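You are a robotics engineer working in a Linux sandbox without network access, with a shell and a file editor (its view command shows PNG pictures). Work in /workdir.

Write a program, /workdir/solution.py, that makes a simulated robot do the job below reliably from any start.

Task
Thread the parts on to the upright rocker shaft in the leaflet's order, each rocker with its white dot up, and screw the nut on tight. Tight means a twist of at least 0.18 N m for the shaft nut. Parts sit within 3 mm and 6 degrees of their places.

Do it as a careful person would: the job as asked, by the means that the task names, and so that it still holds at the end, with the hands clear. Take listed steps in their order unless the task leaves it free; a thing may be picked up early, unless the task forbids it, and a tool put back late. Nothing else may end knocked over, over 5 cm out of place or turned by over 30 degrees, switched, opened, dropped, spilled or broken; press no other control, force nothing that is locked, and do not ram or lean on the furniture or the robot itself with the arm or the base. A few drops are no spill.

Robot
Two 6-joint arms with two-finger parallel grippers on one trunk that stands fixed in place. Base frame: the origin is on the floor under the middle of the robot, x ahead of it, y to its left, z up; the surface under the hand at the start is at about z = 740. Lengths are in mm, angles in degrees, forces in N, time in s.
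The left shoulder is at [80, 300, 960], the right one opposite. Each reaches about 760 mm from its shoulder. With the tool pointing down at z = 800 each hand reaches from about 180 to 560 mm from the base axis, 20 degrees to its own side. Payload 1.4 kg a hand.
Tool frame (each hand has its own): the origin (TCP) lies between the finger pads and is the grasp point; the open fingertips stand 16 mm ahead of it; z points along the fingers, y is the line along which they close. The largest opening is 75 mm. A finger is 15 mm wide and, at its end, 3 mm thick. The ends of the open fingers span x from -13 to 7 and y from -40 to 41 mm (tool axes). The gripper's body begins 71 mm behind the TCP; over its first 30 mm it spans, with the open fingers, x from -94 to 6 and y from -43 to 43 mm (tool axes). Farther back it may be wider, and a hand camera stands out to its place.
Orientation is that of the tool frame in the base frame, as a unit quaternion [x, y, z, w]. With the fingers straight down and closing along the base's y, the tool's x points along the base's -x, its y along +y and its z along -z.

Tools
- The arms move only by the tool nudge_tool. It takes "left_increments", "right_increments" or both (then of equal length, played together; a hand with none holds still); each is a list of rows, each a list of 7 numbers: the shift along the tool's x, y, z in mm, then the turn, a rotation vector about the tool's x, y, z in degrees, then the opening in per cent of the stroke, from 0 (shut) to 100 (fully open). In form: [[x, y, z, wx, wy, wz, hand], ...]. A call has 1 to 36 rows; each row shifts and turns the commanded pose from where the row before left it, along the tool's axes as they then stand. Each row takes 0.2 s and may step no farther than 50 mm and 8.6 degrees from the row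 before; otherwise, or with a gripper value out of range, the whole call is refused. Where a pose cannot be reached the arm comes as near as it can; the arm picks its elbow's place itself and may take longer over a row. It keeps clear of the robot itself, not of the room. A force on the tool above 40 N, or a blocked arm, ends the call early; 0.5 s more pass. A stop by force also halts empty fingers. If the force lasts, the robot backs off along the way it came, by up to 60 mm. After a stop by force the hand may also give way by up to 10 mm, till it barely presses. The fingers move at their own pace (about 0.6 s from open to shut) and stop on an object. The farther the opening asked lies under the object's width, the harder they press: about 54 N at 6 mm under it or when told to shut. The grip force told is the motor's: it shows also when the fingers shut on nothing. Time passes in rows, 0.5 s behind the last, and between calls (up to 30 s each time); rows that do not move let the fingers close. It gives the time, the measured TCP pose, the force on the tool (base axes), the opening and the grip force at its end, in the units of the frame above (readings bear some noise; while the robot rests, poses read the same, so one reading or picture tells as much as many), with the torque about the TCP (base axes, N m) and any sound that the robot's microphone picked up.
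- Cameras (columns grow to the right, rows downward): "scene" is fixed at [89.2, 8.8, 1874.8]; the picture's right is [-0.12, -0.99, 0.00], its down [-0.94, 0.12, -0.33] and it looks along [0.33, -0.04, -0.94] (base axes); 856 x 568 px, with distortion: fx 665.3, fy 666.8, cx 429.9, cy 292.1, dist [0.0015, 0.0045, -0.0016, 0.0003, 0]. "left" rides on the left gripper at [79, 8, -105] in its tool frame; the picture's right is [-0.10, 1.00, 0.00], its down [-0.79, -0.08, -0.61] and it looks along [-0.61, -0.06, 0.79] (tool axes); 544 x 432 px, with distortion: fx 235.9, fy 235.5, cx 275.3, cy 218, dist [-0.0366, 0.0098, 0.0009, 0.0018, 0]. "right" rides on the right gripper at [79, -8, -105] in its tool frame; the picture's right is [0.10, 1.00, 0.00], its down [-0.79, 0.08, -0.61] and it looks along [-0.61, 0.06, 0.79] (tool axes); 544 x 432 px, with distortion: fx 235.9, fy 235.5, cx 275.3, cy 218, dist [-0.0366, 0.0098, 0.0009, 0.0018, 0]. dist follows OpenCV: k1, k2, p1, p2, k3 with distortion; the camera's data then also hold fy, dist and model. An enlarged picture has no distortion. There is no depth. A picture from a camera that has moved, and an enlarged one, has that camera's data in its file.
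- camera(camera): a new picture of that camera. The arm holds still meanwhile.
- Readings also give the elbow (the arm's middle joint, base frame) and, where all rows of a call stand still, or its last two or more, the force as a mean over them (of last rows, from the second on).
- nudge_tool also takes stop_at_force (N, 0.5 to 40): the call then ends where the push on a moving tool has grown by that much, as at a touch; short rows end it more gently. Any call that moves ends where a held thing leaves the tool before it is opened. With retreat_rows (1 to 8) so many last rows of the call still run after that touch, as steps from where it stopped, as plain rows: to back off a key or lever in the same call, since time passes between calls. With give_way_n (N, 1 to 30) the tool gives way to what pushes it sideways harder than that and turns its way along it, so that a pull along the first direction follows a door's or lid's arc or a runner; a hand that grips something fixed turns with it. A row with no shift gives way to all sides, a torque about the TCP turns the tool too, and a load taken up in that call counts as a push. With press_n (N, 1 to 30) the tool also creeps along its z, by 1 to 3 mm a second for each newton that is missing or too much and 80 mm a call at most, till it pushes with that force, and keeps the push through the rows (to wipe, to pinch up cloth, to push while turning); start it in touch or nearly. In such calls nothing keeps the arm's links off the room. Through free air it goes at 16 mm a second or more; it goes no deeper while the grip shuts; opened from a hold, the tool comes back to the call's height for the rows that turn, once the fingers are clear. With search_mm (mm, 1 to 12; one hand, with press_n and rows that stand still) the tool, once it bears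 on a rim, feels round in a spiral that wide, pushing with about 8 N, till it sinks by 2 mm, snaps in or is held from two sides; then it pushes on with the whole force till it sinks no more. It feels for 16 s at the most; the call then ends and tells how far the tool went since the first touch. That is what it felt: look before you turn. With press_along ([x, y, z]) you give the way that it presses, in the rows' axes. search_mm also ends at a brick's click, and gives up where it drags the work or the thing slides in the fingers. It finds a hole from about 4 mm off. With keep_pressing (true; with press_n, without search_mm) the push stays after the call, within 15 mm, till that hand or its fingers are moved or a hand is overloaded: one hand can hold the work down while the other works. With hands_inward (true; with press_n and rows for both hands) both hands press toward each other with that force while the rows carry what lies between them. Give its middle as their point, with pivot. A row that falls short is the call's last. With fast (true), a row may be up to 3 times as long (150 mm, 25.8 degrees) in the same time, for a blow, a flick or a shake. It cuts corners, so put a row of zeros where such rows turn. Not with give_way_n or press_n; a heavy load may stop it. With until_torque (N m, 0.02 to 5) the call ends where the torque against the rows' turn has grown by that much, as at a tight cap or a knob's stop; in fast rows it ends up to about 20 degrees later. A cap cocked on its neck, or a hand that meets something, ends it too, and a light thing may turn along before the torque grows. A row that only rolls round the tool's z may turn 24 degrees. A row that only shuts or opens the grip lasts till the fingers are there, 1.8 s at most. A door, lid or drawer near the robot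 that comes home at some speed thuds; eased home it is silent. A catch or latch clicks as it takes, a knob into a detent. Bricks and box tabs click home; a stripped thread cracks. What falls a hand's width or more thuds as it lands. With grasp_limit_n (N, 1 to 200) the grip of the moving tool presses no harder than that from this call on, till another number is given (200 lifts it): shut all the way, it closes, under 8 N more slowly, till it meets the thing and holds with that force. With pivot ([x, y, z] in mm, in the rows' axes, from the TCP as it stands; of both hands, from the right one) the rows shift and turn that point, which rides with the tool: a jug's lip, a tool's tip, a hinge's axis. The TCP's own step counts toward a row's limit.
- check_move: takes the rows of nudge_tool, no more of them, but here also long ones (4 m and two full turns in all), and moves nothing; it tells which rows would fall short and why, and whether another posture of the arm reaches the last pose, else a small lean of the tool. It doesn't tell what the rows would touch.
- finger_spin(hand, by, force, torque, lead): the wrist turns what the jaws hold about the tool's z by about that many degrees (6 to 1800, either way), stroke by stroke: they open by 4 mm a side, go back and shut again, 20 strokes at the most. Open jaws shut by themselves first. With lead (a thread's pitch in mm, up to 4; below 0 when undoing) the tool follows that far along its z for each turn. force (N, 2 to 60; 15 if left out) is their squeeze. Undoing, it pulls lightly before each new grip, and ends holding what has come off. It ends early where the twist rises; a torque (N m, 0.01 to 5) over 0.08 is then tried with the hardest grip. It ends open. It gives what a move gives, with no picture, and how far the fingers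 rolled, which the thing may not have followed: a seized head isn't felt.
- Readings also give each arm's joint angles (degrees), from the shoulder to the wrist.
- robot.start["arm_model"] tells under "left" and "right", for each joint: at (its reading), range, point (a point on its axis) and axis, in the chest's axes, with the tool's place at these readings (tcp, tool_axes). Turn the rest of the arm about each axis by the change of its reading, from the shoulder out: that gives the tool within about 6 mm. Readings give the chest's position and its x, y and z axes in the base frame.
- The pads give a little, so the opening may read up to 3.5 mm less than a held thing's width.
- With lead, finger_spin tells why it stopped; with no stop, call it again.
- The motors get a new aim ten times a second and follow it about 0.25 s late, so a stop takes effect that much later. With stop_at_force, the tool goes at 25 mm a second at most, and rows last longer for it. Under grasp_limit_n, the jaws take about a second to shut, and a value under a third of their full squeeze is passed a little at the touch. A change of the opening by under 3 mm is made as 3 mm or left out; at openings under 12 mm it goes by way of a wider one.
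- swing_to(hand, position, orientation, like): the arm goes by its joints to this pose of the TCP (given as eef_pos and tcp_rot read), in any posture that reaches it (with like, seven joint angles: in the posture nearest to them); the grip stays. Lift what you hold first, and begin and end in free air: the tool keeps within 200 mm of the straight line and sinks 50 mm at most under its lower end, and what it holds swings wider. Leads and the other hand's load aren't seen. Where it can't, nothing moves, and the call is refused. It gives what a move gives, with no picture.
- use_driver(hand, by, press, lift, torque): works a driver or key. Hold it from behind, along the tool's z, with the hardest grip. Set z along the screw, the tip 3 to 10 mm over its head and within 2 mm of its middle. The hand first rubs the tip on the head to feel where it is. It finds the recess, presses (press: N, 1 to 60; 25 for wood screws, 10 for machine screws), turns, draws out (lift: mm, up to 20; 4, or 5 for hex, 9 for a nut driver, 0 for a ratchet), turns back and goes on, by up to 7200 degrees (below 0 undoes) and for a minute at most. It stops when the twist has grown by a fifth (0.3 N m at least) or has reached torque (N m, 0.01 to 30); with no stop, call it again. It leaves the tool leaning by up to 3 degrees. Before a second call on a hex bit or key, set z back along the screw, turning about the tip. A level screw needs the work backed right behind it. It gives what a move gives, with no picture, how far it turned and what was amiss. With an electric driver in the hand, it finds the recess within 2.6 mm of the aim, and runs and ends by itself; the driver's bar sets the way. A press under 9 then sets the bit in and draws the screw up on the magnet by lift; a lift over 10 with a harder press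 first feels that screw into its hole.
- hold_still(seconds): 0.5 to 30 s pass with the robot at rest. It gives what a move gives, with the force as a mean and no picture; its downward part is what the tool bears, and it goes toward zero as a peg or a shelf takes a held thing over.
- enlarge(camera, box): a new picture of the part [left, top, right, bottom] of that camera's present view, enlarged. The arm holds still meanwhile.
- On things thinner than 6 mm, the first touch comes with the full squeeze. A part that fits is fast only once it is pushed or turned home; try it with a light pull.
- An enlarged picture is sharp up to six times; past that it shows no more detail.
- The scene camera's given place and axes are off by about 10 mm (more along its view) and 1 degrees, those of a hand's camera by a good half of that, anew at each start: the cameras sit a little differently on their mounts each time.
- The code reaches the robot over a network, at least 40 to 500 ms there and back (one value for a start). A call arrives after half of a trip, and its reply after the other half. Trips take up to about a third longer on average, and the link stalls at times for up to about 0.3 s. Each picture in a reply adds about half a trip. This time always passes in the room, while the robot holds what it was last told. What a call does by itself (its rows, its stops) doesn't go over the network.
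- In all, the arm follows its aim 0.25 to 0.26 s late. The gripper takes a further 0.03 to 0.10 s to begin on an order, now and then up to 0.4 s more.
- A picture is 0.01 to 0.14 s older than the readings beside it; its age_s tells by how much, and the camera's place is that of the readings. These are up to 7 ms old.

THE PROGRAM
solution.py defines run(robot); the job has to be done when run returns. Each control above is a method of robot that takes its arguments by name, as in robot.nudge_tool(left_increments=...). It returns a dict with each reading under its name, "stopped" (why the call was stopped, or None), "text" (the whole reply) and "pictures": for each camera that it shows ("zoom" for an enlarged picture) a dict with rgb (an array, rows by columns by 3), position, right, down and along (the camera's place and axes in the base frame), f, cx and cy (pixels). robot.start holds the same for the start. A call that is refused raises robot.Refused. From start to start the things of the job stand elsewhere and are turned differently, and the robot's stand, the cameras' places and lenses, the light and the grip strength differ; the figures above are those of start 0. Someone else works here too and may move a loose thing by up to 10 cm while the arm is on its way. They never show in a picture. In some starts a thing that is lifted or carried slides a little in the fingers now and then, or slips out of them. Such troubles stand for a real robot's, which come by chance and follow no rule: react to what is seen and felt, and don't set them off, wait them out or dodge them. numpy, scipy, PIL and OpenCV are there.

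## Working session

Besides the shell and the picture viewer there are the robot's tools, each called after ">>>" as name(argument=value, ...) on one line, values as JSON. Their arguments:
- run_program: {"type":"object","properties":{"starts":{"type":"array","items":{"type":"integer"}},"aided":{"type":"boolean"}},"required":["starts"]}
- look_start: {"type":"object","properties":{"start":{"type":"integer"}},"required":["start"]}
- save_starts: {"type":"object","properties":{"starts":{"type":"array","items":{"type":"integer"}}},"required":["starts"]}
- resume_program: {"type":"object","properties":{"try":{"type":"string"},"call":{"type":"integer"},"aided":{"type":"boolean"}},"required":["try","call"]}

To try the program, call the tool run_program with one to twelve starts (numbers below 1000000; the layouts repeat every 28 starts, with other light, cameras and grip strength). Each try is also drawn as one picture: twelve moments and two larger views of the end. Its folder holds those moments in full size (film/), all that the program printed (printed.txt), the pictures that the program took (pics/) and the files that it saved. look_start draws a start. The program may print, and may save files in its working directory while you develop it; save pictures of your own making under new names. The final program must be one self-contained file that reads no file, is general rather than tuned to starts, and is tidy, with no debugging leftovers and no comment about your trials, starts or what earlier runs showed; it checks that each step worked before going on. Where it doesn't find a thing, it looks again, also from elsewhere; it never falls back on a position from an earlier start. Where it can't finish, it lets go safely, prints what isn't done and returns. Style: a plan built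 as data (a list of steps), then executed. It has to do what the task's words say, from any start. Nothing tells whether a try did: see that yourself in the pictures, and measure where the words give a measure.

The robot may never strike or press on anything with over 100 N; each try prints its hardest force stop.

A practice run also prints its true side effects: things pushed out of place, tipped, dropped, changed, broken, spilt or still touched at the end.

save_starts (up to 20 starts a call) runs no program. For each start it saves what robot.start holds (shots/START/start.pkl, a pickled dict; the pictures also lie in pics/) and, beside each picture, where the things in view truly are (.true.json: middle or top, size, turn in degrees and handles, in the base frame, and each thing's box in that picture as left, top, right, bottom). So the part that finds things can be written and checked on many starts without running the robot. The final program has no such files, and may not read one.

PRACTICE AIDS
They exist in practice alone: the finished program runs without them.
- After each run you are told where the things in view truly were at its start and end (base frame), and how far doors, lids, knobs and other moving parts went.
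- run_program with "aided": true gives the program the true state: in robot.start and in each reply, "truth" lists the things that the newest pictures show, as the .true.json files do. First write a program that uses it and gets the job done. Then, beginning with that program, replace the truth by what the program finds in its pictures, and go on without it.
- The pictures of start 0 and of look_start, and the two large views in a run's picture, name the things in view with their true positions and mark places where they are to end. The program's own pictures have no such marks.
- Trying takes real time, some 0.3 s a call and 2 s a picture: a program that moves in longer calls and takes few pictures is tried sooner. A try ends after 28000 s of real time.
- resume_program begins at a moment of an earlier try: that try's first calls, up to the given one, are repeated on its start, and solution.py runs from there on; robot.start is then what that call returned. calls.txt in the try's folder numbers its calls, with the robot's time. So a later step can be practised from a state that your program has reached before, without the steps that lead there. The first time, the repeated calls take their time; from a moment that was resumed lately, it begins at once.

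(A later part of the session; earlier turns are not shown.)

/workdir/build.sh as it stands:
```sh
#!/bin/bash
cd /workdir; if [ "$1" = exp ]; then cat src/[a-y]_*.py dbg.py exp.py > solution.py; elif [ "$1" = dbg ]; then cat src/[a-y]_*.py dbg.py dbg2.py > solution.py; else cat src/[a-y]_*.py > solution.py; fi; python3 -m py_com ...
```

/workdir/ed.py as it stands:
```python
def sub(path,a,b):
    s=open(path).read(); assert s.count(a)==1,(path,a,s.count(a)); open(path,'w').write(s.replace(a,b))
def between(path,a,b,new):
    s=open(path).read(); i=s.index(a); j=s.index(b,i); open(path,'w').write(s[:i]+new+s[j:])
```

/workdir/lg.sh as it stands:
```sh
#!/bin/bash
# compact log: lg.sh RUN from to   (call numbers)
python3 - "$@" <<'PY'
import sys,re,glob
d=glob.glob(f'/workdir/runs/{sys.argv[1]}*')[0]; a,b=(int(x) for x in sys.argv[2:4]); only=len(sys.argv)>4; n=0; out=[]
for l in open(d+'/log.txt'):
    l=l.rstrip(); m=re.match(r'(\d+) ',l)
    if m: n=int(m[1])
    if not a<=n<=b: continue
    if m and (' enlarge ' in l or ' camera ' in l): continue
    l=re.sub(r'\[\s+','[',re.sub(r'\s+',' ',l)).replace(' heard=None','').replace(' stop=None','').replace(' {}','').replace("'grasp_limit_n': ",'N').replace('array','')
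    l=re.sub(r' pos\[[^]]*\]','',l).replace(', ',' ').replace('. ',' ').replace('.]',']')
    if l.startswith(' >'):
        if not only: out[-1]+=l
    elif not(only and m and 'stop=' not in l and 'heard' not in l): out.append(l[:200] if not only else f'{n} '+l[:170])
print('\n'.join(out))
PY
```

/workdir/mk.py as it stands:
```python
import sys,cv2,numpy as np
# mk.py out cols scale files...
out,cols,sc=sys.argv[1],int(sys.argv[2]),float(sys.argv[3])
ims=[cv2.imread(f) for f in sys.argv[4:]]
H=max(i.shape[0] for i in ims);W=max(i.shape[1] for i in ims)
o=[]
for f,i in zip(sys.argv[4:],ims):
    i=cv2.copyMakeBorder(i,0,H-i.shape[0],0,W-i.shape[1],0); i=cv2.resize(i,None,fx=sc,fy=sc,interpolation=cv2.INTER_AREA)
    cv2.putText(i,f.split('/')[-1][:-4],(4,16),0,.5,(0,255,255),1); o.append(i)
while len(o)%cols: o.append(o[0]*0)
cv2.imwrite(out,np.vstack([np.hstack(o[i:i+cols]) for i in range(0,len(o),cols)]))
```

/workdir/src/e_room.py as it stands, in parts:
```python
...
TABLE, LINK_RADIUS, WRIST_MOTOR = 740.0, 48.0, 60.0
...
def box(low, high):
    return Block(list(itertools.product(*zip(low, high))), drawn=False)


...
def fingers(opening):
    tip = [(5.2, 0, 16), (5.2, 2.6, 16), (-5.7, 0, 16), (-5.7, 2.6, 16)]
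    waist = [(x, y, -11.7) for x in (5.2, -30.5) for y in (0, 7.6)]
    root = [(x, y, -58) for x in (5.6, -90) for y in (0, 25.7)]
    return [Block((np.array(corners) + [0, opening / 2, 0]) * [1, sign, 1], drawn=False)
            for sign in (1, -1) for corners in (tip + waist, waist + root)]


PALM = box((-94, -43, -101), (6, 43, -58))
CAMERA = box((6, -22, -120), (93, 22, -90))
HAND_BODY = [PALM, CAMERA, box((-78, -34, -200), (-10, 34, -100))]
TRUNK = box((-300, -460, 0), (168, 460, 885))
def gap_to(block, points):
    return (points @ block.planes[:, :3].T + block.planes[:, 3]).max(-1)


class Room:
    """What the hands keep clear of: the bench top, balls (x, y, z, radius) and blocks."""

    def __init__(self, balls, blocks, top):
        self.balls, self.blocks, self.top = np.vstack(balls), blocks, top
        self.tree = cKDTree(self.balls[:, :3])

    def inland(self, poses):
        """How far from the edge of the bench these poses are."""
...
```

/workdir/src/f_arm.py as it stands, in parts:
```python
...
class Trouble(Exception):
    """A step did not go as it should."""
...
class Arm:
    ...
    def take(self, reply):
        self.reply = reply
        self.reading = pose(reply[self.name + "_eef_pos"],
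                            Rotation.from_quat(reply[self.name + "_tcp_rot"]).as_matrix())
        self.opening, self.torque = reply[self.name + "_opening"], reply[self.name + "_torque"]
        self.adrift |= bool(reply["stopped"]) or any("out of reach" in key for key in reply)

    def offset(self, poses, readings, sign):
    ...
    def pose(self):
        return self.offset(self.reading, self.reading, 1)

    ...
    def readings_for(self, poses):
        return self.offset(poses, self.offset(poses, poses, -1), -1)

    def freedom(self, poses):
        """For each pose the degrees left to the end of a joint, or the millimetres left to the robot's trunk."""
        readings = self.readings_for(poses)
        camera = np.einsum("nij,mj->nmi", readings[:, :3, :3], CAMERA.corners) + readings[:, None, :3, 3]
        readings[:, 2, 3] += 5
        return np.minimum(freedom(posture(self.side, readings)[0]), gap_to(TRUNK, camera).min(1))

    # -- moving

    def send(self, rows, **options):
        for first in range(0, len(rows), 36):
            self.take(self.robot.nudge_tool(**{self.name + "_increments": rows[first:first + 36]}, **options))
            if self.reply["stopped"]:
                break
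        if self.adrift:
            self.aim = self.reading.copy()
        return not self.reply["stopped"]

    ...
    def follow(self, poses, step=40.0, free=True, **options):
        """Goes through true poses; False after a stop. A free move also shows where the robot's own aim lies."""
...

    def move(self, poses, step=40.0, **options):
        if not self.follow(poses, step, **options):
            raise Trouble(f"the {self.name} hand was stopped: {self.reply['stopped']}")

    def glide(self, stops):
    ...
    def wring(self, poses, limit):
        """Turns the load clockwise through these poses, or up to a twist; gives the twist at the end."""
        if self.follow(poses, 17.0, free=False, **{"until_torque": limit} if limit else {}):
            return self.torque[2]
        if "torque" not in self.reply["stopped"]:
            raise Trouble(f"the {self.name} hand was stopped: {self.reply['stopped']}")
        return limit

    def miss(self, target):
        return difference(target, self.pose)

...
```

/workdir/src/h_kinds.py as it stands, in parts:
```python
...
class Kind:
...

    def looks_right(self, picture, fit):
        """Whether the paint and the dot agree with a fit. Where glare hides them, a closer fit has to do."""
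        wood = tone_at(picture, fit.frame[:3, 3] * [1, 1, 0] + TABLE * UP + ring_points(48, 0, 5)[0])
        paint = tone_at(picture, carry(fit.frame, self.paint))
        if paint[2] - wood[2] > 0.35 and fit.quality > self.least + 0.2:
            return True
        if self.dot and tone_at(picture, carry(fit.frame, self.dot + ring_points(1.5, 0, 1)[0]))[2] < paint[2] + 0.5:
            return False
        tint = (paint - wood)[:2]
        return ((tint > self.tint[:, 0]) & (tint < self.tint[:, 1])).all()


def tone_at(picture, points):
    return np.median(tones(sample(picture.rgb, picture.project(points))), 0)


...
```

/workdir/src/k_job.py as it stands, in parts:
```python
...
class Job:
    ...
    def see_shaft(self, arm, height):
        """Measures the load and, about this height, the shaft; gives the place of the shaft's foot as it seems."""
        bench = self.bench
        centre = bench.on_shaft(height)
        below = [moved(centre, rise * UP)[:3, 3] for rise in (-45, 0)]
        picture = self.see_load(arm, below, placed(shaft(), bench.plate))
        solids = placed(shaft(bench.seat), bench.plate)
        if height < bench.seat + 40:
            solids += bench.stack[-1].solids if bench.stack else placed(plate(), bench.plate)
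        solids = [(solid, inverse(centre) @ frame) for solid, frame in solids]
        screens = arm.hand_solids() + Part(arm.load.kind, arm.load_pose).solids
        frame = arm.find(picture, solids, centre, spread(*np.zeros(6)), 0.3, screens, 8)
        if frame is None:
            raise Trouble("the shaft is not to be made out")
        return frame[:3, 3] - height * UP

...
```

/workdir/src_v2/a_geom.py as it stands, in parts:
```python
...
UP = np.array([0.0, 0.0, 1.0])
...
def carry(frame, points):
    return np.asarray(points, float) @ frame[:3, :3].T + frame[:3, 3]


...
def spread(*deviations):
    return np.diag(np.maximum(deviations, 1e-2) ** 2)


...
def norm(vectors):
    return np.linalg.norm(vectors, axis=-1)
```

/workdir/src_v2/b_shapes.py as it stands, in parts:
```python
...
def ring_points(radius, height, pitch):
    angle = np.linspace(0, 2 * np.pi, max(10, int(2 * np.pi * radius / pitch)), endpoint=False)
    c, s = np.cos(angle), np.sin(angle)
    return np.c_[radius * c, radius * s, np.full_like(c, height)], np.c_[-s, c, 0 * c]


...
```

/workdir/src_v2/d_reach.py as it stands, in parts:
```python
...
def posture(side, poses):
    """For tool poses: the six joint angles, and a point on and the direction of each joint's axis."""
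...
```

```bash
cd /workdir; ./lg.sh 030_start5 540 556 | cut -c1-250; echo ....; ./lg.sh 030_start11 322 335 | cut -c1-250; for s in 3 4 5 11 21 23; do echo start $s; grep -B1 "> wring" runs/030_start$s/log.txt | grep -v "^--\|> wring" | tail -3 | sed 's/pos\[[^]]*\]//' | cut -c1-200; done
```

```text
# fit d164 come_down q0.64 d [-0.3 -0.1 -0.6 0 -0.2 -0 ]
541 t1288.9 right rows5 g64 o47.9 gf0.1 F[-0.1 -0.6 2.3] T[-0.01 0.04 0.06] > come_down miss [0.5 0.6 -0.1 0.1 0.1 0.2] free 17
# fit d165 come_down q0.65 d [0.2 0 0.3 -0 -0.2 -0 ]
543 t1291.1 right rows3 g64 o47.9 gf0.1 F[-1.1 -0.2 1.9] T[0.02 0.07 0.02] > come_down miss [1.4 0.6 0.7 0.1 -0.5 0.1] free 17
544 t1292.4 right rows1 g0 {N200} o24.6 gf57.6 F[-1.3 0.2 2.7] T[-0.02 0.02 -0.04]
545 t1294.9 right rows7 g0 o24.6 gf58.2 F[-0.1 0.7 -1.8] T[0.03 -0.06 -0.03] > pick miss [0.4 0.3 0 -0.1 -0 -0.1] free 19
546 t1300.0 right rows20 g0 o24.6 gf58.0 F[-6.2 -4.9 -2.8] T[0.03 -0.03 0.04] > mount miss [1.5 -0.5 1 0.2 0.2 -0.4] free 8
# fit d166 see_load q0.87 d [-0 -0 0.3 -0.3 0.1 0 ] yaw 36.1 z 994.9 tilt 0.5 true [(999.0 -178.0 0)]
# fit d167 see_shaft q0.59 d [-0.9 1.6 -0.3 0.1 -0.1 0.1]
548 t1302.3 right rows2 g0 o24.6 gf57.7 F[5.2 3.1 0.8] T[-0.02 0.04 0.07] > aim_at_tip miss [1.1 0.7 3.3 0.6 -0.5 -0 ] free 15
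# fit d168 see_load q0.79 d [-0.3 -0.3 0.1 -0.1 -0 0.1] yaw 35.7 z 977.1 tilt 0.8 true [(980.0 -179.0 1)]
# fit d169 see_shaft q0.29 d [-0.7 1.4 0.6 0.1 -0.1 0 ]
## PRINT thread on a collar: the shaft is not to be made out
550 t1304.7 right rows2 g0 o24.6 gf58.4 F[-3.7 -2.1 -1.8] T[0.01 -0.07 0.01] > withdraw miss [0.2 -0.5 -0.6 -0.3 0.6 0.1] free 6
551 t1308.8 right rows15 g0 o24.6 gf57.5 F[-6.9 -2.3 0.5] T[0.02 0.0 0.06] > lay_down miss [0.3 0.6 0.7 0.1 0.1 0 ] free 24
# fit d170 see_load q0.75 d [-0.4 -0 0.1 0 -0 -0 ] yaw 0.1 z 794.5 tilt 0.1 true [(798.0 146.0 0)]
553 t1311.7 right rows6 g0 o24.6 gf58.1 F[-5.5 -1.0 0.3] T[-0.02 -0.05 -0.01] > lay_down miss [0.4 1.1 2.2 -0 -0.1 0.1] free 31
554 t1313.4 right rows3 g0 o24.6 gf57.8 F[-6.9 -3.3 2.1] T[-0.01 0.03 0.05] > lay_down miss [-1.7 -0.8 -1.2 -0.1 0.1 0.1] free 31
555 t1315.6 right rows1 g64 o47.5 gf0.0 F[-0.9 0.1 -0.8] T[-0.01 0.01 0.02]
556 t1318.2 right rows8 g64 o47.5 gf0.0 F[-1.0 -0.2 -1.5] T[-0.03 -0.06 0.02] > lay_down miss [-2.3 -0 -3.1 -0.1 0.3 0.2] free 28
....
322 t581.5 right rows11 g0 o20.3 gf14.3 F[-1.8 -0.5 3.1] T[0.12 -0.03 0.03] > sink miss [-0.1 -0.3 0.3 -0.1 0.2 -0.4] free 28
323 t582.5 right rows1 g47 o35.5 gf0.1 F[-1.7 -0.2 0.7] T[-0.01 0.06 0.01]
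324 t584.5 right rows7 g47 o35.5 gf0.0 F[1.2 1.3 -0.7] T[0.08 0.0 0.08] > leave_seat miss [-0.7 0.6 -0.9 0.2 0.3 -0.1] free 26
325 t590.5 right rows27 g47 o35.5 gf0.1 F[0.4 3.0 -3.8] T[-0.04 0.04 -0.05] > park miss [-1.1 -1 2.5 -0.3 0.3 0.1] free 14
# best d099 find_on_shaft q0.88 [404.2 -109 881.9] yaw -94.3 tilt 0.9
## stack spring [1.8 -4.5] truth [('inl' 777.0 -89.0 0) ('sha' 793.0 -88.0 0) ('exh' 809.0 -87.0 0) ('spa' 826.0 -166.0 0) ('inl' 843.0 -88.0 0) ('sha' 859.0 -87.0 0) ('exh' 875.0 -86.0 0) ('spa' 892.
## STEP 19 set the spring in its place at call 327
## STEP 20 thread on a blue inlet rocker at call 327
## choice lay blue inlet rocker [573 -53] 101 left (188 45 8) m4.0 (([366 90]) 150) cpu3.2
329 t595.4 left rows1 g64 {N200} o48.4 gf0.0 F[0.3 -2.3 -1.9] T[0.01 -0.01 0.0]
## PRINT thread on a blue inlet rocker: there is no free way for the left hand
# best d100 find_on_shaft q0.40 [400.1 -104.4 900.5] yaw -85.7 tilt 0.2
# best d101 find_on_shaft q0.37 [399.6 -104.6 908.3] yaw -85.0 tilt 0.4
## stack blue inlet rocker None truth [('inl' 777.0 -89.0 0) ('sha' 793.0 -88.0 0) ('exh' 809.0 -87.0 0) ('spa' 826.0 -166.0 0) ('inl' 843.0 -88.0 0) ('sha' 859.0 -87.0 0) ('exh' 875.0 -86.0 0) ('spa'
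## choice lay blue inlet rocker [573 -53] 101 right (-16 45 16) m3.4 (([362 92]) 60) cpu3.1
333 t609.3 right rows1 g64 {N200} o48.4 gf0.0 F[-0.2 1.6 -1.7] T[-0.06 -0.03 -0.03]
334 t617.1 right rows36 g64 o48.4 gf0.1 F[-7.0 -0.7 0.9] T[-0.01 -0.03 -0.05]
335 t619.0 right rows6 g64 o48.4 gf0.1 F[4.4 0.6 1.2] T[-0.08 0.06 -0.05] > come_down miss [2.4 -0.1 2.8 0 -0.2 -0.2] free 15
start 3
593 t1286.6 left rows17 g0 {'until_torque': 0.15}  o25.9 gf58.0 F[-4.8, -1.5, 0.3] T[0.1, -0.14, 0.05] heard=None stop=None
597 t1297.5 left rows17 g0 {'until_torque': 0.15}  o25.9 gf58.5 F[-0.2, 1.8, 1.3] T[0.11, -0.09, -0.03] heard=None stop=stopped in row 9 (left hand): the torque grew by the amount asked; the commanded
605 t1309.3 left rows8 g0 {}  o26.2 gf57.9 F[2.0, -2.2, 1.5] T[0.04, 0.1, 0.35] heard=None stop=None
start 4
623 t1367.2 left rows17 g0 {'until_torque': 0.15}  o25.9 gf58.8 F[-1.9, 1.6, -0.5] T[0.19, -0.05, 0.01] heard=None stop=stopped in row 7 (left hand): the torque grew by the amount asked; the commanded
627 t1373.9 left rows8 g0 {}  o25.9 gf57.5 F[1.7, -2.9, 0.6] T[-0.06, 0.07, 0.2] heard=None stop=None
631 t1380.6 left rows6 g0 {}  o26.3 gf57.8 F[0.7, -3.6, 0.4] T[-0.15, 0.04, 0.29] heard=None stop=None
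start 5
715 t1742.8 left rows14 g0 {'until_torque': 0.15}  o26.8 gf57.8 F[-6.0, 1.2, 0.1] T[-0.05, 0.04, 0.04] heard=None stop=None
719 t1755.1 left rows14 g0 {'until_torque': 0.15}  o26.6 gf58.2 F[2.7, -0.2, 1.9] T[0.15, -0.02, -0.06] heard=None stop=stopped in row 10 (left hand): the torque grew by the amount asked; the commande
724 t1765.0 left rows8 g0 {}  o26.7 gf58.2 F[-6.2, 0.6, -1.0] T[0.33, -0.08, 0.55] heard=None stop=None
start 11
598 t1176.4 right rows17 g0 {'until_torque': 0.15}  o26.1 gf54.1 F[-1.4, -3.7, -0.8] T[0.08, 0.0, 0.0] heard=None stop=None
603 t1187.5 right rows17 g0 {'until_torque': 0.15}  o26.1 gf53.8 F[-0.7, -0.1, 0.5] T[0.04, 0.1, -0.09] heard=None stop=stopped in row 8 (right hand): the torque grew by the amount asked; the commande
612 t1198.9 right rows8 g0 {}  o26.9 gf54.5 F[1.9, -1.2, 2.0] T[-0.06, 0.02, 0.32] heard=None stop=None
start 21
713 t1720.2 left rows8 g0 {}  o26.2 gf51.2 F[1.0, -2.3, 1.4] T[-0.07, 0.09, 0.24] heard=None stop=None
717 t1727.9 left rows5 g0 {}  o26.6 gf51.4 F[2.5, -3.2, 0.1] T[-0.1, 0.05, 0.21] heard=None stop=None
722 t1735.6 left rows6 g0 {}  o26.6 gf50.7 F[1.4, -3.7, 1.1] T[-0.06, 0.12, 0.38] heard=None stop=None
start 23
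604 t1359.9 right rows17 g0 {'until_torque': 0.15}  o26.0 gf58.9 F[-2.6, -1.5, 0.1] T[0.07, 0.2, 0.09] heard=None stop=None
608 t1372.5 right rows17 g0 {'until_torque': 0.15}  o26.0 gf59.3 F[0.5, -0.3, 1.5] T[0.22, -0.02, 0.02] heard=None stop=stopped in row 10 (right hand): the torque grew by the amount asked; the command
613 t1381.8 right rows8 g0 {}  o26.0 gf58.8 F[-0.8, -0.9, -0.5] T[0.02, 0.06, 0.39] heard=None stop=None
```

```bash
cd /workdir; d=runs/030_start5; python3 mk.py view/a.png 3 1 $d/d167_* $d/d169_* $(ls $d/d17[4-9]_see_shaft* $d/d18*_see_shaft* | head -4); grep -h "see_shaft q" runs/030*/log.txt | sed 's/.* q\([0-9.]*\) .*/\1/' | sort -n | head -30 | tr '\n' ' '; echo; for k in come_down see_load see_on_shaft calibrate; do echo $k; grep -h "$k q" runs/030*/log.txt | sed 's/.* q\([0-9.]*\) .*/\1/' | sort -n | head -20 | tr '\n' ' '; echo; done
```

```text
0.29 0.32 0.39 0.39 0.43 0.44 0.45 0.45 0.46 0.47 0.47 0.47 0.47 0.47 0.48 0.48 0.48 0.48 0.49 0.49 0.49 0.50 0.50 0.51 0.51 0.51 0.52 0.52 0.52 0.52 
come_down
0.00 0.09 0.11 0.29 0.51 0.56 0.57 0.57 0.59 0.59 0.60 0.62 0.63 0.63 0.64 0.65 0.65 0.66 0.67 0.67 
see_load
0.36 0.44 0.46 0.47 0.48 0.49 0.49 0.50 0.52 0.52 0.52 0.53 0.54 0.54 0.54 0.55 0.56 0.56 0.56 0.56 
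see_on_shaft
0.00 0.35 0.57 0.60 0.65 0.66 0.67 0.67 0.68 0.68 0.69 0.70 0.70 0.70 0.70 0.71 0.71 0.71 0.72 0.72 
calibrate
0.71 0.74 0.75 0.75 0.75 0.75 0.75 0.76 0.76 0.76 0.76 0.78 0.78 0.78 0.78 0.78 0.78 0.78 0.79 0.79 
```

View /workdir/view/a.png

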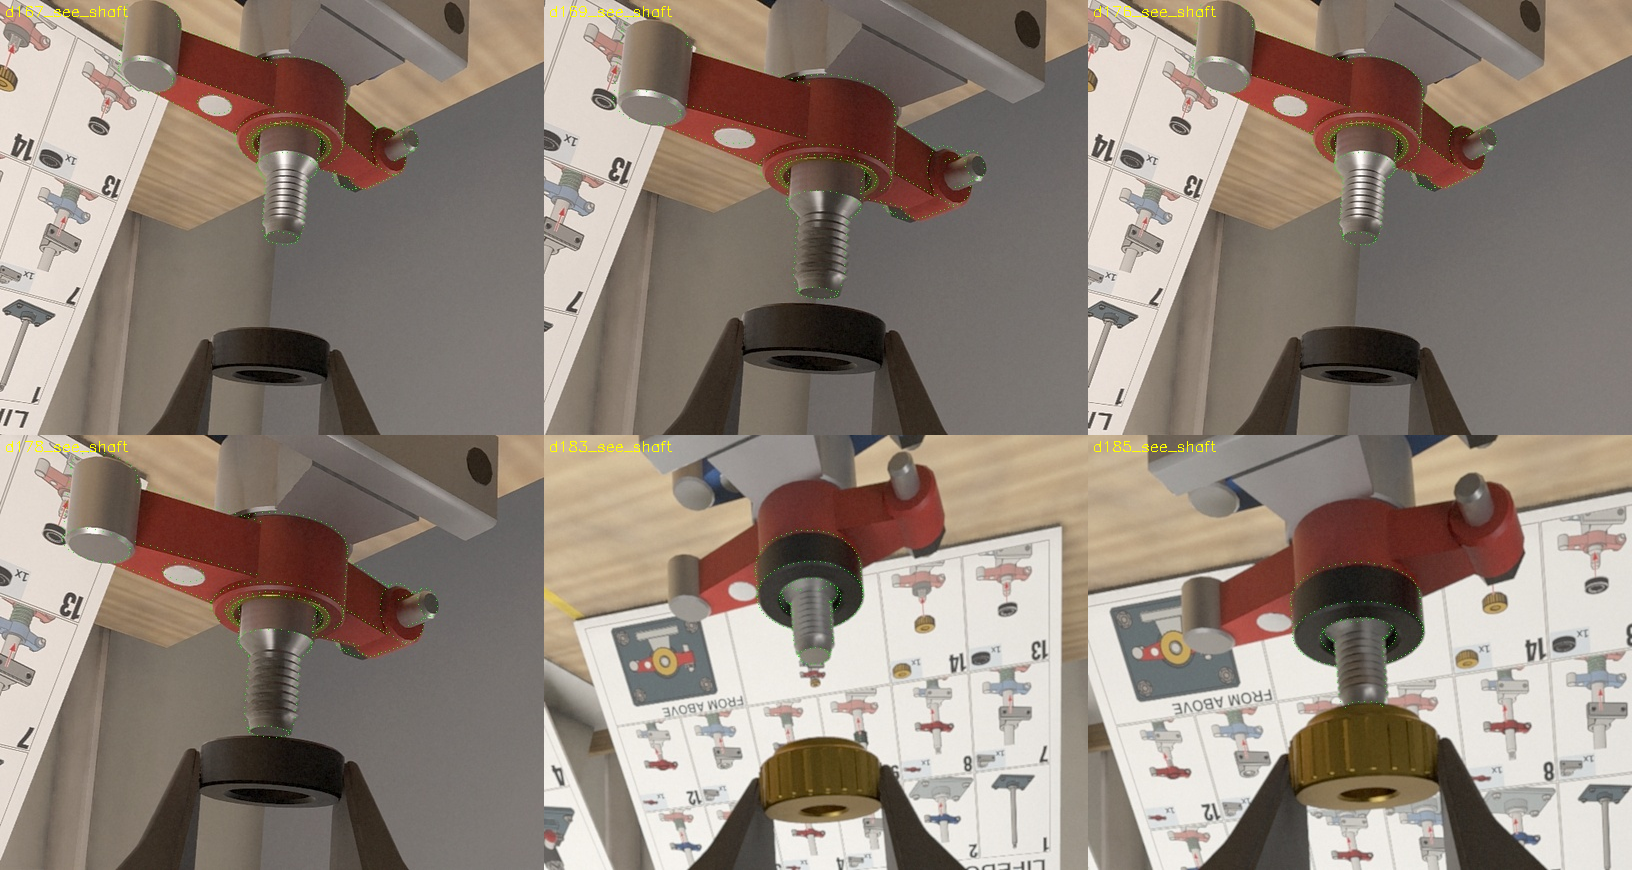

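```bash
cd /workdir; rm -rf src_v3; cp -r src src_v3; python3 - <<'EOF'
from ed import *
f='src/f_arm.py'
sub(f,'''        self.reply = reply
        self.reading = pose(''','''        self.reading = pose(''')
sub(f,'''        self.adrift |= bool(reply["stopped"]) or any("out of reach" in key for key in reply)
''','''        self.hitch = reply["stopped"] or next((why for key, why in reply.items() if "out of reach" in key), None)
        self.adrift |= bool(self.hitch)
''')
between(f,'''    def freedom(self, poses):''','''    # -- moving''','''    def freedom(self, poses):
        """For each pose the degrees left to the end of a joint, or the millimetres left to the robot's own body."""
        readings = self.readings_for(poses)
        spare = body_gap(self.side, readings)
        readings[:, 2, 3] += 5
        return np.minimum(freedom(posture(self.side, readings)[0]), spare)

''')
sub(f,'''            if self.reply["stopped"]:
                break
        if self.adrift:
            self.aim = self.reading.copy()
        return not self.reply["stopped"]''','''            if self.hitch:
                break
        if self.adrift:
            self.aim = self.reading.copy()
        return not self.hitch''')
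sub(f,'''        if not self.follow(poses, step, **options):
            raise Trouble(f"the {self.name} hand was stopped: {self.reply['stopped']}")
''','''        if not self.follow(poses, step, free):
            raise Trouble(f"the {self.name} hand was stopped: {self.hitch}")
        if free and norm(self.miss(poses[-1])[:3]) > 25:
            raise Trouble(f"the {self.name} hand is off its way")
''')
sub(f,'''    def move(self, poses, step=40.0, **options):''','''    def move(self, poses, step=40.0, free=True):''')
sub(f,'''        if "torque" not in self.reply["stopped"]:
            raise Trouble(f"the {self.name} hand was stopped: {self.reply['stopped']}")''','''        if "torque" not in self.hitch:
            raise Trouble(f"the {self.name} hand was stopped: {self.hitch}")''')
f='src/e_room.py'
sub(f,'''class Room:''','''def body_gap(side, poses):
    """For each pose of a hand its gap to the trunk, and that of its camera to its own shoulder and upper arm."""
    corners = np.vstack([hull.corners for hull in (CAMERA, PALM, *fingers(48))])
    corners = np.einsum("nij,mj->nmi", poses[:, :3, :3], corners) + poses[:, None, :3, 3]
    shoulder, elbow = np.split(posture(side, poses)[1][:, 1:3], 2, 1)
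    upper_arm = shoulder + np.linspace(0, 1, 9)[:, None] * (elbow - shoulder)
    lens = poses[:, :3, 3] + poses[:, :3, :3] @ LENS
    return np.minimum(gap_to(TRUNK, corners).min(1), norm(upper_arm - lens[:, None]).min(1) - 95)


class Room:''')
sub(f,'''CAMERA = box((6, -22, -120), (93, 22, -90))
''','''CAMERA, LENS = box((6, -22, -120), (93, 22, -90)), np.array([79.0, 0.0, -105.0])
''')
f='src/h_kinds.py'
between(f,'''    def looks_right(''','''def tone_at''','''    def looks_right(self, picture, fit):
        """Whether the paint and the dot agree with a fit. Where glare hides a metal's tint, a closer fit has to do."""
        wood = tone_at(picture, fit.frame[:3, 3] * [1, 1, 0] + TABLE * UP + ring_points(48, 0, 5)[0])
        paint = tone_at(picture, carry(fit.frame, self.paint))
        tint = (paint - wood)[:2]
        tinted = ((tint > self.tint[:, 0]) & (tint < self.tint[:, 1])).all()
        if self.dot:
            contrast = tone_at(picture, carry(fit.frame, self.dot + ring_points(1.5, 0, 1)[0])) - paint
            return tinted and contrast[2] > 0.02 and norm(contrast) > 0.5
        return tinted or (paint[2] - wood[2] > 0.35 and fit.quality > self.least + 0.2)


''')
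f='src/k_job.py'
sub(f,'''spread(*np.zeros(6)), 0.3, screens, 8)''','''spread(*np.zeros(6)), 0.2, screens, 8)''')
EOF
grep -n "reply" src/*.py dbg2.py | grep -v "reply\[\|def take"; cat t24.py | head -60; ls t4*.py; head -30 t4[0-4].py
```

```text
dbg2.py:63:    S=[{k:_plain(v) for k,v in vars(o).items() if k not in('robot','bench','arms','whole','reply','lens','rng')} for o in objs]
# offline planning over all layouts, from the truth
from dev import *
class FakeRobot:
    def __init__(s,d): s.start=d
NAME={'exhaust rocker':EXHAUST,'inlet rocker':INLET,'shaft pedestal':PEDESTAL,'end collar':COLLAR,'shaft nut':NUT,'spacer spring':SPRING}
def setup(s):
    d=load(s); d.setdefault('stopped',None); r=FakeRobot(d); arms=[Arm(r,n) for n in SIDES]; b=Bench(r); b.plate=tplate(s) if s!=23 else level([385.5,-329,740],-135)
    T={}
    for c in ('scene','left','right'):
        for t in truth(s,c):
            if t['name'] in NAME: T[tuple(t['centre'])]=t
    b.parts=[Part(NAME[t['name']],tpose(t)) for t in T.values()]
    b.top=Chart(Picture(d['pictures']['scene'])).top
    return arms,b
def clearings(b):
    g=carry(b.plate@level([0,0,0],90),list(itertools.product(range(-150,130,6),range(-290,226,6),[0]))); B=np.vstack([p.balls for p in b.parts])
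    w=(norm(g[:,None,:2]-B[:,:2])-B[:,3]).min(1); d=norm(g-b.plate[:3,3]); ok=(w>46)&(d>120)&(d<290)
    return list(thinned(g[ok][np.argsort(-w[ok])],55))
if __name__=='__main__':
  for s in map(int,sys.argv[1:]):
    arms,b=setup(s); out=[]; t0=time.time()
    for _ in range(6):
        b.clearings=clearings(b); c=eviction(b,arms)
        if not c: break
        out.append(f'<{c.how[0]} {c.part.kind.name[:3]} {b.away(c.part.frame):.0f} {c.merit:.1f}>'); c.part.frame=c.goal
    for k in ORDER+[NUT]:
        for _ in range(5):
            ps=[p for p in b.parts if p.kind is k]
            if not ps: out.append('?'); break
            b.clearings=clearings(b)
            try: m,how,part,h,c=choose(b,arms,ps,[])
            except Trouble as e: out.append('XXX'+k.name[:3]+str([p.frame[:2,3] for p in ps])); b.parts.remove(ps[0]); break
            if isinstance(c,Course):
                e=bench_ease([h],part.frame,k.grip_height,WIDE,b.room_without(part))[0]
                out.append(f"{h.arm.name[0]}{h.lean}/{min(c.merit,e):.0f}"+(f'd{c.drop}' if c.drop else '')+('' if len(b.stack)<9 or c.lean==h.lean else 'R')); b.parts.remove(part); break
            out.append(f'[{h.arm.name[0]}{h.lean}'+('S' if how=='slide' else '')+f'/{m:.1f}'+']'); part.frame=c
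        b.stack.append(Part(k,b.on_shaft(b.seat)))
    print(s,*out,round(time.time()-t0))
t4.py
t40.py
t41.py
t42.py
t43.py
t44.py
t45.py
t46.py
==> t40.py <==
from dev import *
for side in (1,-1):
    for l in LOOKOUTS:
        P=from_polar(side,np.multiply(l,[1,side,1,1,1,1])); print(P[0,:3,3],posture(side,P)[0],freedom(posture(side,P)[0]))
    st=np.array([[230,80*side,50,0,20,0]]+[np.multiply(l,[1,side,1,1,1,1]) for l in LOOKOUTS]); W=sweep(side,st,28); print(freedom(posture(side,W)[0]).min(), W[:,:3,3][[3,6,9,12,15]])

==> t41.py <==
from dev import *
st,rec=pickle.load(open('runs/029_start5/rec.pkl','rb'))
job=state('029_start5',22); arm=job.arms[0]
for n,h,kw,o in rec:
    if n in (440,442,444,455,457,471,473,479):
        R=pose(o['left_eef_pos'],Rotation.from_quat(o['left_tcp_rot']).as_matrix()); P=arm.offset(R,R,1); a,j,ax=posture(1,P)
        print(n,a.round(),'elbow',j[2].round(),'knuckle',j[3].round(),'wrist',j[4].round(),'tcp',P[:3,3].round(),'clr',job.bench.room().clearance(1,P[None],48).round(1))
print(job.bench.plate[:3,3])

==> t42.py <==
from dev import *
ims=[]
for s in (2,):
    d=load(s); d.setdefault('stopped',None); pic=Picture(d['pictures']['scene'])
    for side,n in ((1,'left'),(-1,'right')):
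        R=pose(d[n+'_eef_pos'],Rotation.from_quat(d[n+'_tcp_rot']).as_matrix()); a,j,ax=posture(side,R)
        k=4; im=cv2.resize((255*(pic.rgb[:,:,::-1]/255.)**.45).astype(np.uint8),None,fx=k,fy=k,interpolation=cv2.INTER_CUBIC)
        for p in j[2:5]:
            u=pic.project(p)*k; cv2.circle(im,tuple(u.astype(int)),4,(0,255,0),-1); cv2.circle(im,tuple(u.astype(int)),int(48*pic.scale(p)*k),(0,255,0),1)
        for t in range(-100,101,20):
            u=pic.project(j[4]+t*ax[4])*k; cv2.circle(im,tuple(u.astype(int)),2,(0,0,255),-1)
        c=(pic.project(j[3])*k).astype(int); ims.append(im[max(c[1]-380,0):c[1]+380,max(c[0]-380,0):c[0]+380])
sheet(ims)

==> t43.py <==
from dev import *
job=state('029_start4',28); b=job.bench
p=scene_pic('029_start4',574,b); place=np.array([274,-58,740.])
for kind in (NUT,COLLAR,SPRING):
    fit=best_fit(p,kind.solids,[level(place)],25,spread(20,20,0,0,0,20),placed(shaft(),b.plate))
    wood = fit.frame[:3, 3] * [1, 1, 0] + TABLE * UP + ring_points(48, 0, 5)[0]
    print(kind.name,fit.quality,fit.frame[:3,3],tone_at(p,carry(fit.frame,kind.paint))-tone_at(p,wood),np.median(sample(p.rgb,p.project(carry(fit.frame,kind.paint))),0),np.median(sample(p.rgb,p.project(wood)),0))
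    if kind is NUT: im=draw(p,kind.solids,fit.frame,k=1,gamma=1,crop=False)
F=pic_files('029_start4')
sheet([cv2.resize(im,None,fx=.6,fy=.6),cv2.imread(F[581]),cv2.imread(F[591])])

==> t44.py <==
from dev import *
job=state('029_start4',22); b=job.bench; arm=job.arms[0]
part=b.loose(PEDESTAL)[0]; part.frame=level([360,-114,740],150)
print(to_polar(1,arm.pose))
for lean in (25,40):
    tg=hand_on(part.frame,13.5+HOVER,90,lean); room=b.room(); print(to_polar(1,tg),room.clearance(1,tg[None],48),arm.freedom(tg[None]))
    for i in range(5):
        t=time.time(); w=arm.route(tg,room); print(None if w is None else len(w),round(time.time()-t,1),end='; ')
    print()
for side in (1,):
  for d,z,l in ((230,50,20),(230,50,15),(230,50,10),(200,50,10),(200,40,5),(260,50,10),(300,100,30),(350,100,35),(400,100,40),(450,100,45),(500,100,55),(500,60,45),(550,60,55)):
    P=from_polar(side,[d,0,z,0,l,0]); print(d,z,l,posture(side,P)[0].round(),freedom(posture(side,P)[0]).round())
```

```bash
cd /workdir; (python3 t24.py $(seq 0 13) > o1.txt 2>&1 &  python3 t24.py $(seq 14 27) > o2.txt 2>&1; wait); cat o1.txt o2.txt | cut -c1-230; ./build.sh dbg
```

```text
0 r40/12 r30/15 r35/14 r30/15 l50/4 r50/9 r35/14 r30/15 [l30/4.9] r35/14 r50/6 r35/7R r30/15 r35/13 9
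1 <s ped 283 0.5> r30/10 r30/14 l50/4 r30/15 [l30/4.6] r35/14 l40/13 [r30/4.9] l40/13 r30/15 [l30/4.6] r30/13 [r45/4.0] l40/14 [r35/4.4] l40/14 r30/15 r30/13 32
2 l30/7d7 l30/14 r35/14 r30/15 l35/14 l25/14 r30/14 r35/15 [l30/4.9] r35/14 [l30/4.8] r35/15 r30/12 r30/15 l35/13 15
3 r40/12 [l30/4.8] r45/13 r40/13 l30/15 l25/14 [l30/4.8] r45/13 r40/13 l30/15 l20/6 [l40S/0.5] [l30/4.3] r45/13 [l5/3.3] l35/14 l30/15 r45/13 28
4 <s blu 56 0.2> l30/12 l30/9 r35/14 l30/15 r35/14 l30/14 [r30/4.6] l30/14 r50/9 [l15/1.9] l30/13 [r30/4.6] l40/14 [r5/2.1] l45/13 l30/15 l30/13 27
5 <s blu 134 0.2> l45/11 l40/13 r50/4 l40/14 l40/13 [r30/4.9] l40/13 r50/4 l50/9 [r45/1.8] l40/13 [l20/4.0] l40/13 [r35/4.1] l45/11 l45/13 l45/13 23
6 l30/12 l30/15 r35/14 l30/15 l25/12 l30/14 l20/8 r35/15 [l30/4.7] r35/14 [r30/4.7] l30/15 l45/4 r35/15 r35/13 15
7 l45/11 r30/13 r35/14 r30/15 l45/6 r40/14 l50/4 r30/15 [l30/4.8] r30/14 [l30/4.8] r30/15 [l35/4.6] r35/13 r30/15 r30/13 19
8 l30/12 l30/15 l40/14 l30/15 l25/12 r35/14 [l30/4.8] r35/14 l30/15 [r30/4.7] l30/14 l25/13 [l30/4.7] r40/14 l30/15 l30/13 19
9 <l blu 88 1.8> l40/12 l40/4 r30/14 r30/15 r30/13 l40/13 l40/12 r30/15 [r30/4.7] l40/14 [r30/4.9] l40/13 r20/5R r30/15 r25/13 20
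10 <l blu 114 3.8> l30/4d14 l30/15 l35/14 l30/15 l25/11 l30/14 r25/9 l35/15 l45/4 l40/13 [l30/4.9] r35/14 r30/15 r35/13 16
11 l40/12 r40/5 r30/14 r30/15 r25/6 [r40/3.1] l40/14 r20/12 r30/15 [l45/4.0] r30/14 [r5/2.4] r30/15 [r45/3.5] l40/14 r40/14 r30/13 24
12 <l red 82 4.5> l35/12 l35/13 l35/14 r30/15 [r30/4.9] l35/14 l30/11 r30/14 l30/15 [r30/4.7] l35/14 [r30/4.7] l35/14 [r25/4.7] l35/14 r25/9 r30/13 31
13 <l red 180 3.4> l30/12 [l30/4.9] r40/14 l30/14 l30/15 l30/14 [l30/4.9] r35/14 r35/14 r35/15 r40/4 [l30/4.7] r35/14 [r20/2.8] l30/12 r35/15 l30/13 30
14 r25/7 r35/12 r30/13 l30/15 l30/14 r35/15 r30/8 l30/15 [r45/2.0] r35/14 [r30/4.6] l35/14 [r30/4.7] l40/14 r30/15 l35/13 19
15 <s ped 178 0.4> r35/12 r30/13 r25/7 r30/15 l40/8 [l30/4.7] r30/15 [r30/4.8] l45/13 l45/13 l45/11 [r35/3.2] r30/15 [l45/3.6] r35/12 l45/13 r30/13 29
16 <l ped 114 2.8> l45/12 r30/14 l30/14 r30/15 r35/14 [l30/4.9] r35/14 r30/13 l30/15 l30/13 [l30/4.7] r35/15 l45/9 r30/15 r35/13 19
17 l45/12 r30/15 r30/14 r30/15 [l30/4.9] r35/14 l45/13 r35/14 l45/13 [r20/4.5] l45/13 [r10/2.5] r30/15 l45/13 r30/15 r35/13 18
18 <l ped 63 4.5> r35/12 l30/15 l35/14 l30/15 l35/15 l30/15 r35/14 l30/15 [l30/4.8] r35/14 [r30/4.9] l30/15 l45/12 r30/15 r35/13 19
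19 r40/7 l30/4 r30/13 l30/15 [l30/4.7] r35/14 r30/14 l45/11 r30/15 [r25/3.2] l35/14 l40/13 [l25/4.1] r40/14 l30/15 l40/13 18
20 <l blu 107 2.1> r30/12 r35/14 l30/14 l30/15 l20/5 [r35/4.6] l30/15 l40/14 l30/15 [l30/4.9] r35/14 [r30S/0.6] [l30/4.8] r40/13 [r45/3.0] l40/14 l30/15 l40/13 33
21 l30/12 r35/14 l35/14 l30/15 r50/4 [l30/4.8] r35/14 [l30/3.4] r35/14 r30/15 [r5/2.8] r35/14 [r30/3.4] l25/13 [l30/1.9] r35/13 l40/14 l30/13 28
22 l30/12 l30/8 r35/14 l30/15 r30/14 [r30/4.7] l30/14 l35/14 l30/15 r35/6 [r15/2.6] r30/14 r40/14 r30/15 l30/13 14
23 <s red 142 0.3> r30/12 r30/4 r15/4 r30/15 r30/14 r20/9 [r5/2.7] r20/11 r40/14 [r40/3.1] r35/15 [r30/4.7] r25/13 [l40S/0.4] r40/6 r30/14 r30/13 27
24 l30/12 l35/9 l30/14 l30/15 l30/14 l30/13 l40/14 l30/15 r35/14 [l15/3.3] r35/14 r45/11 l30/15 l30/13 10
25 [r30/3.7] l45/10 r30/14 r30/14 r30/15 [l30/4.9] r30/14 r30/15 r30/14 l40/14 [l35/4.8] r30/14 l40/13 r40/13 r30/15 r30/13 20
26 <l ped 91 2.5> r40/12 l30/15 [r30/4.8] l30/14 l30/15 l30/14 r35/14 [l30/4.8] r35/14 r40/14 l35/14 [r30/4.4] l30/15 [l25/4.7] r40/14 r45/13 l35/13 31
27 l35/12 r35/13 r35/14 r30/15 r35/5 l30/15 r30/13 l30/15 l20/5 [r30/4.9] l30/15 r30/7R l30/15 l30/13 10
```

```bash
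cd /workdir; ./build.sh dbg; grep -c "body_gap" solution.py
```

```text
2
```

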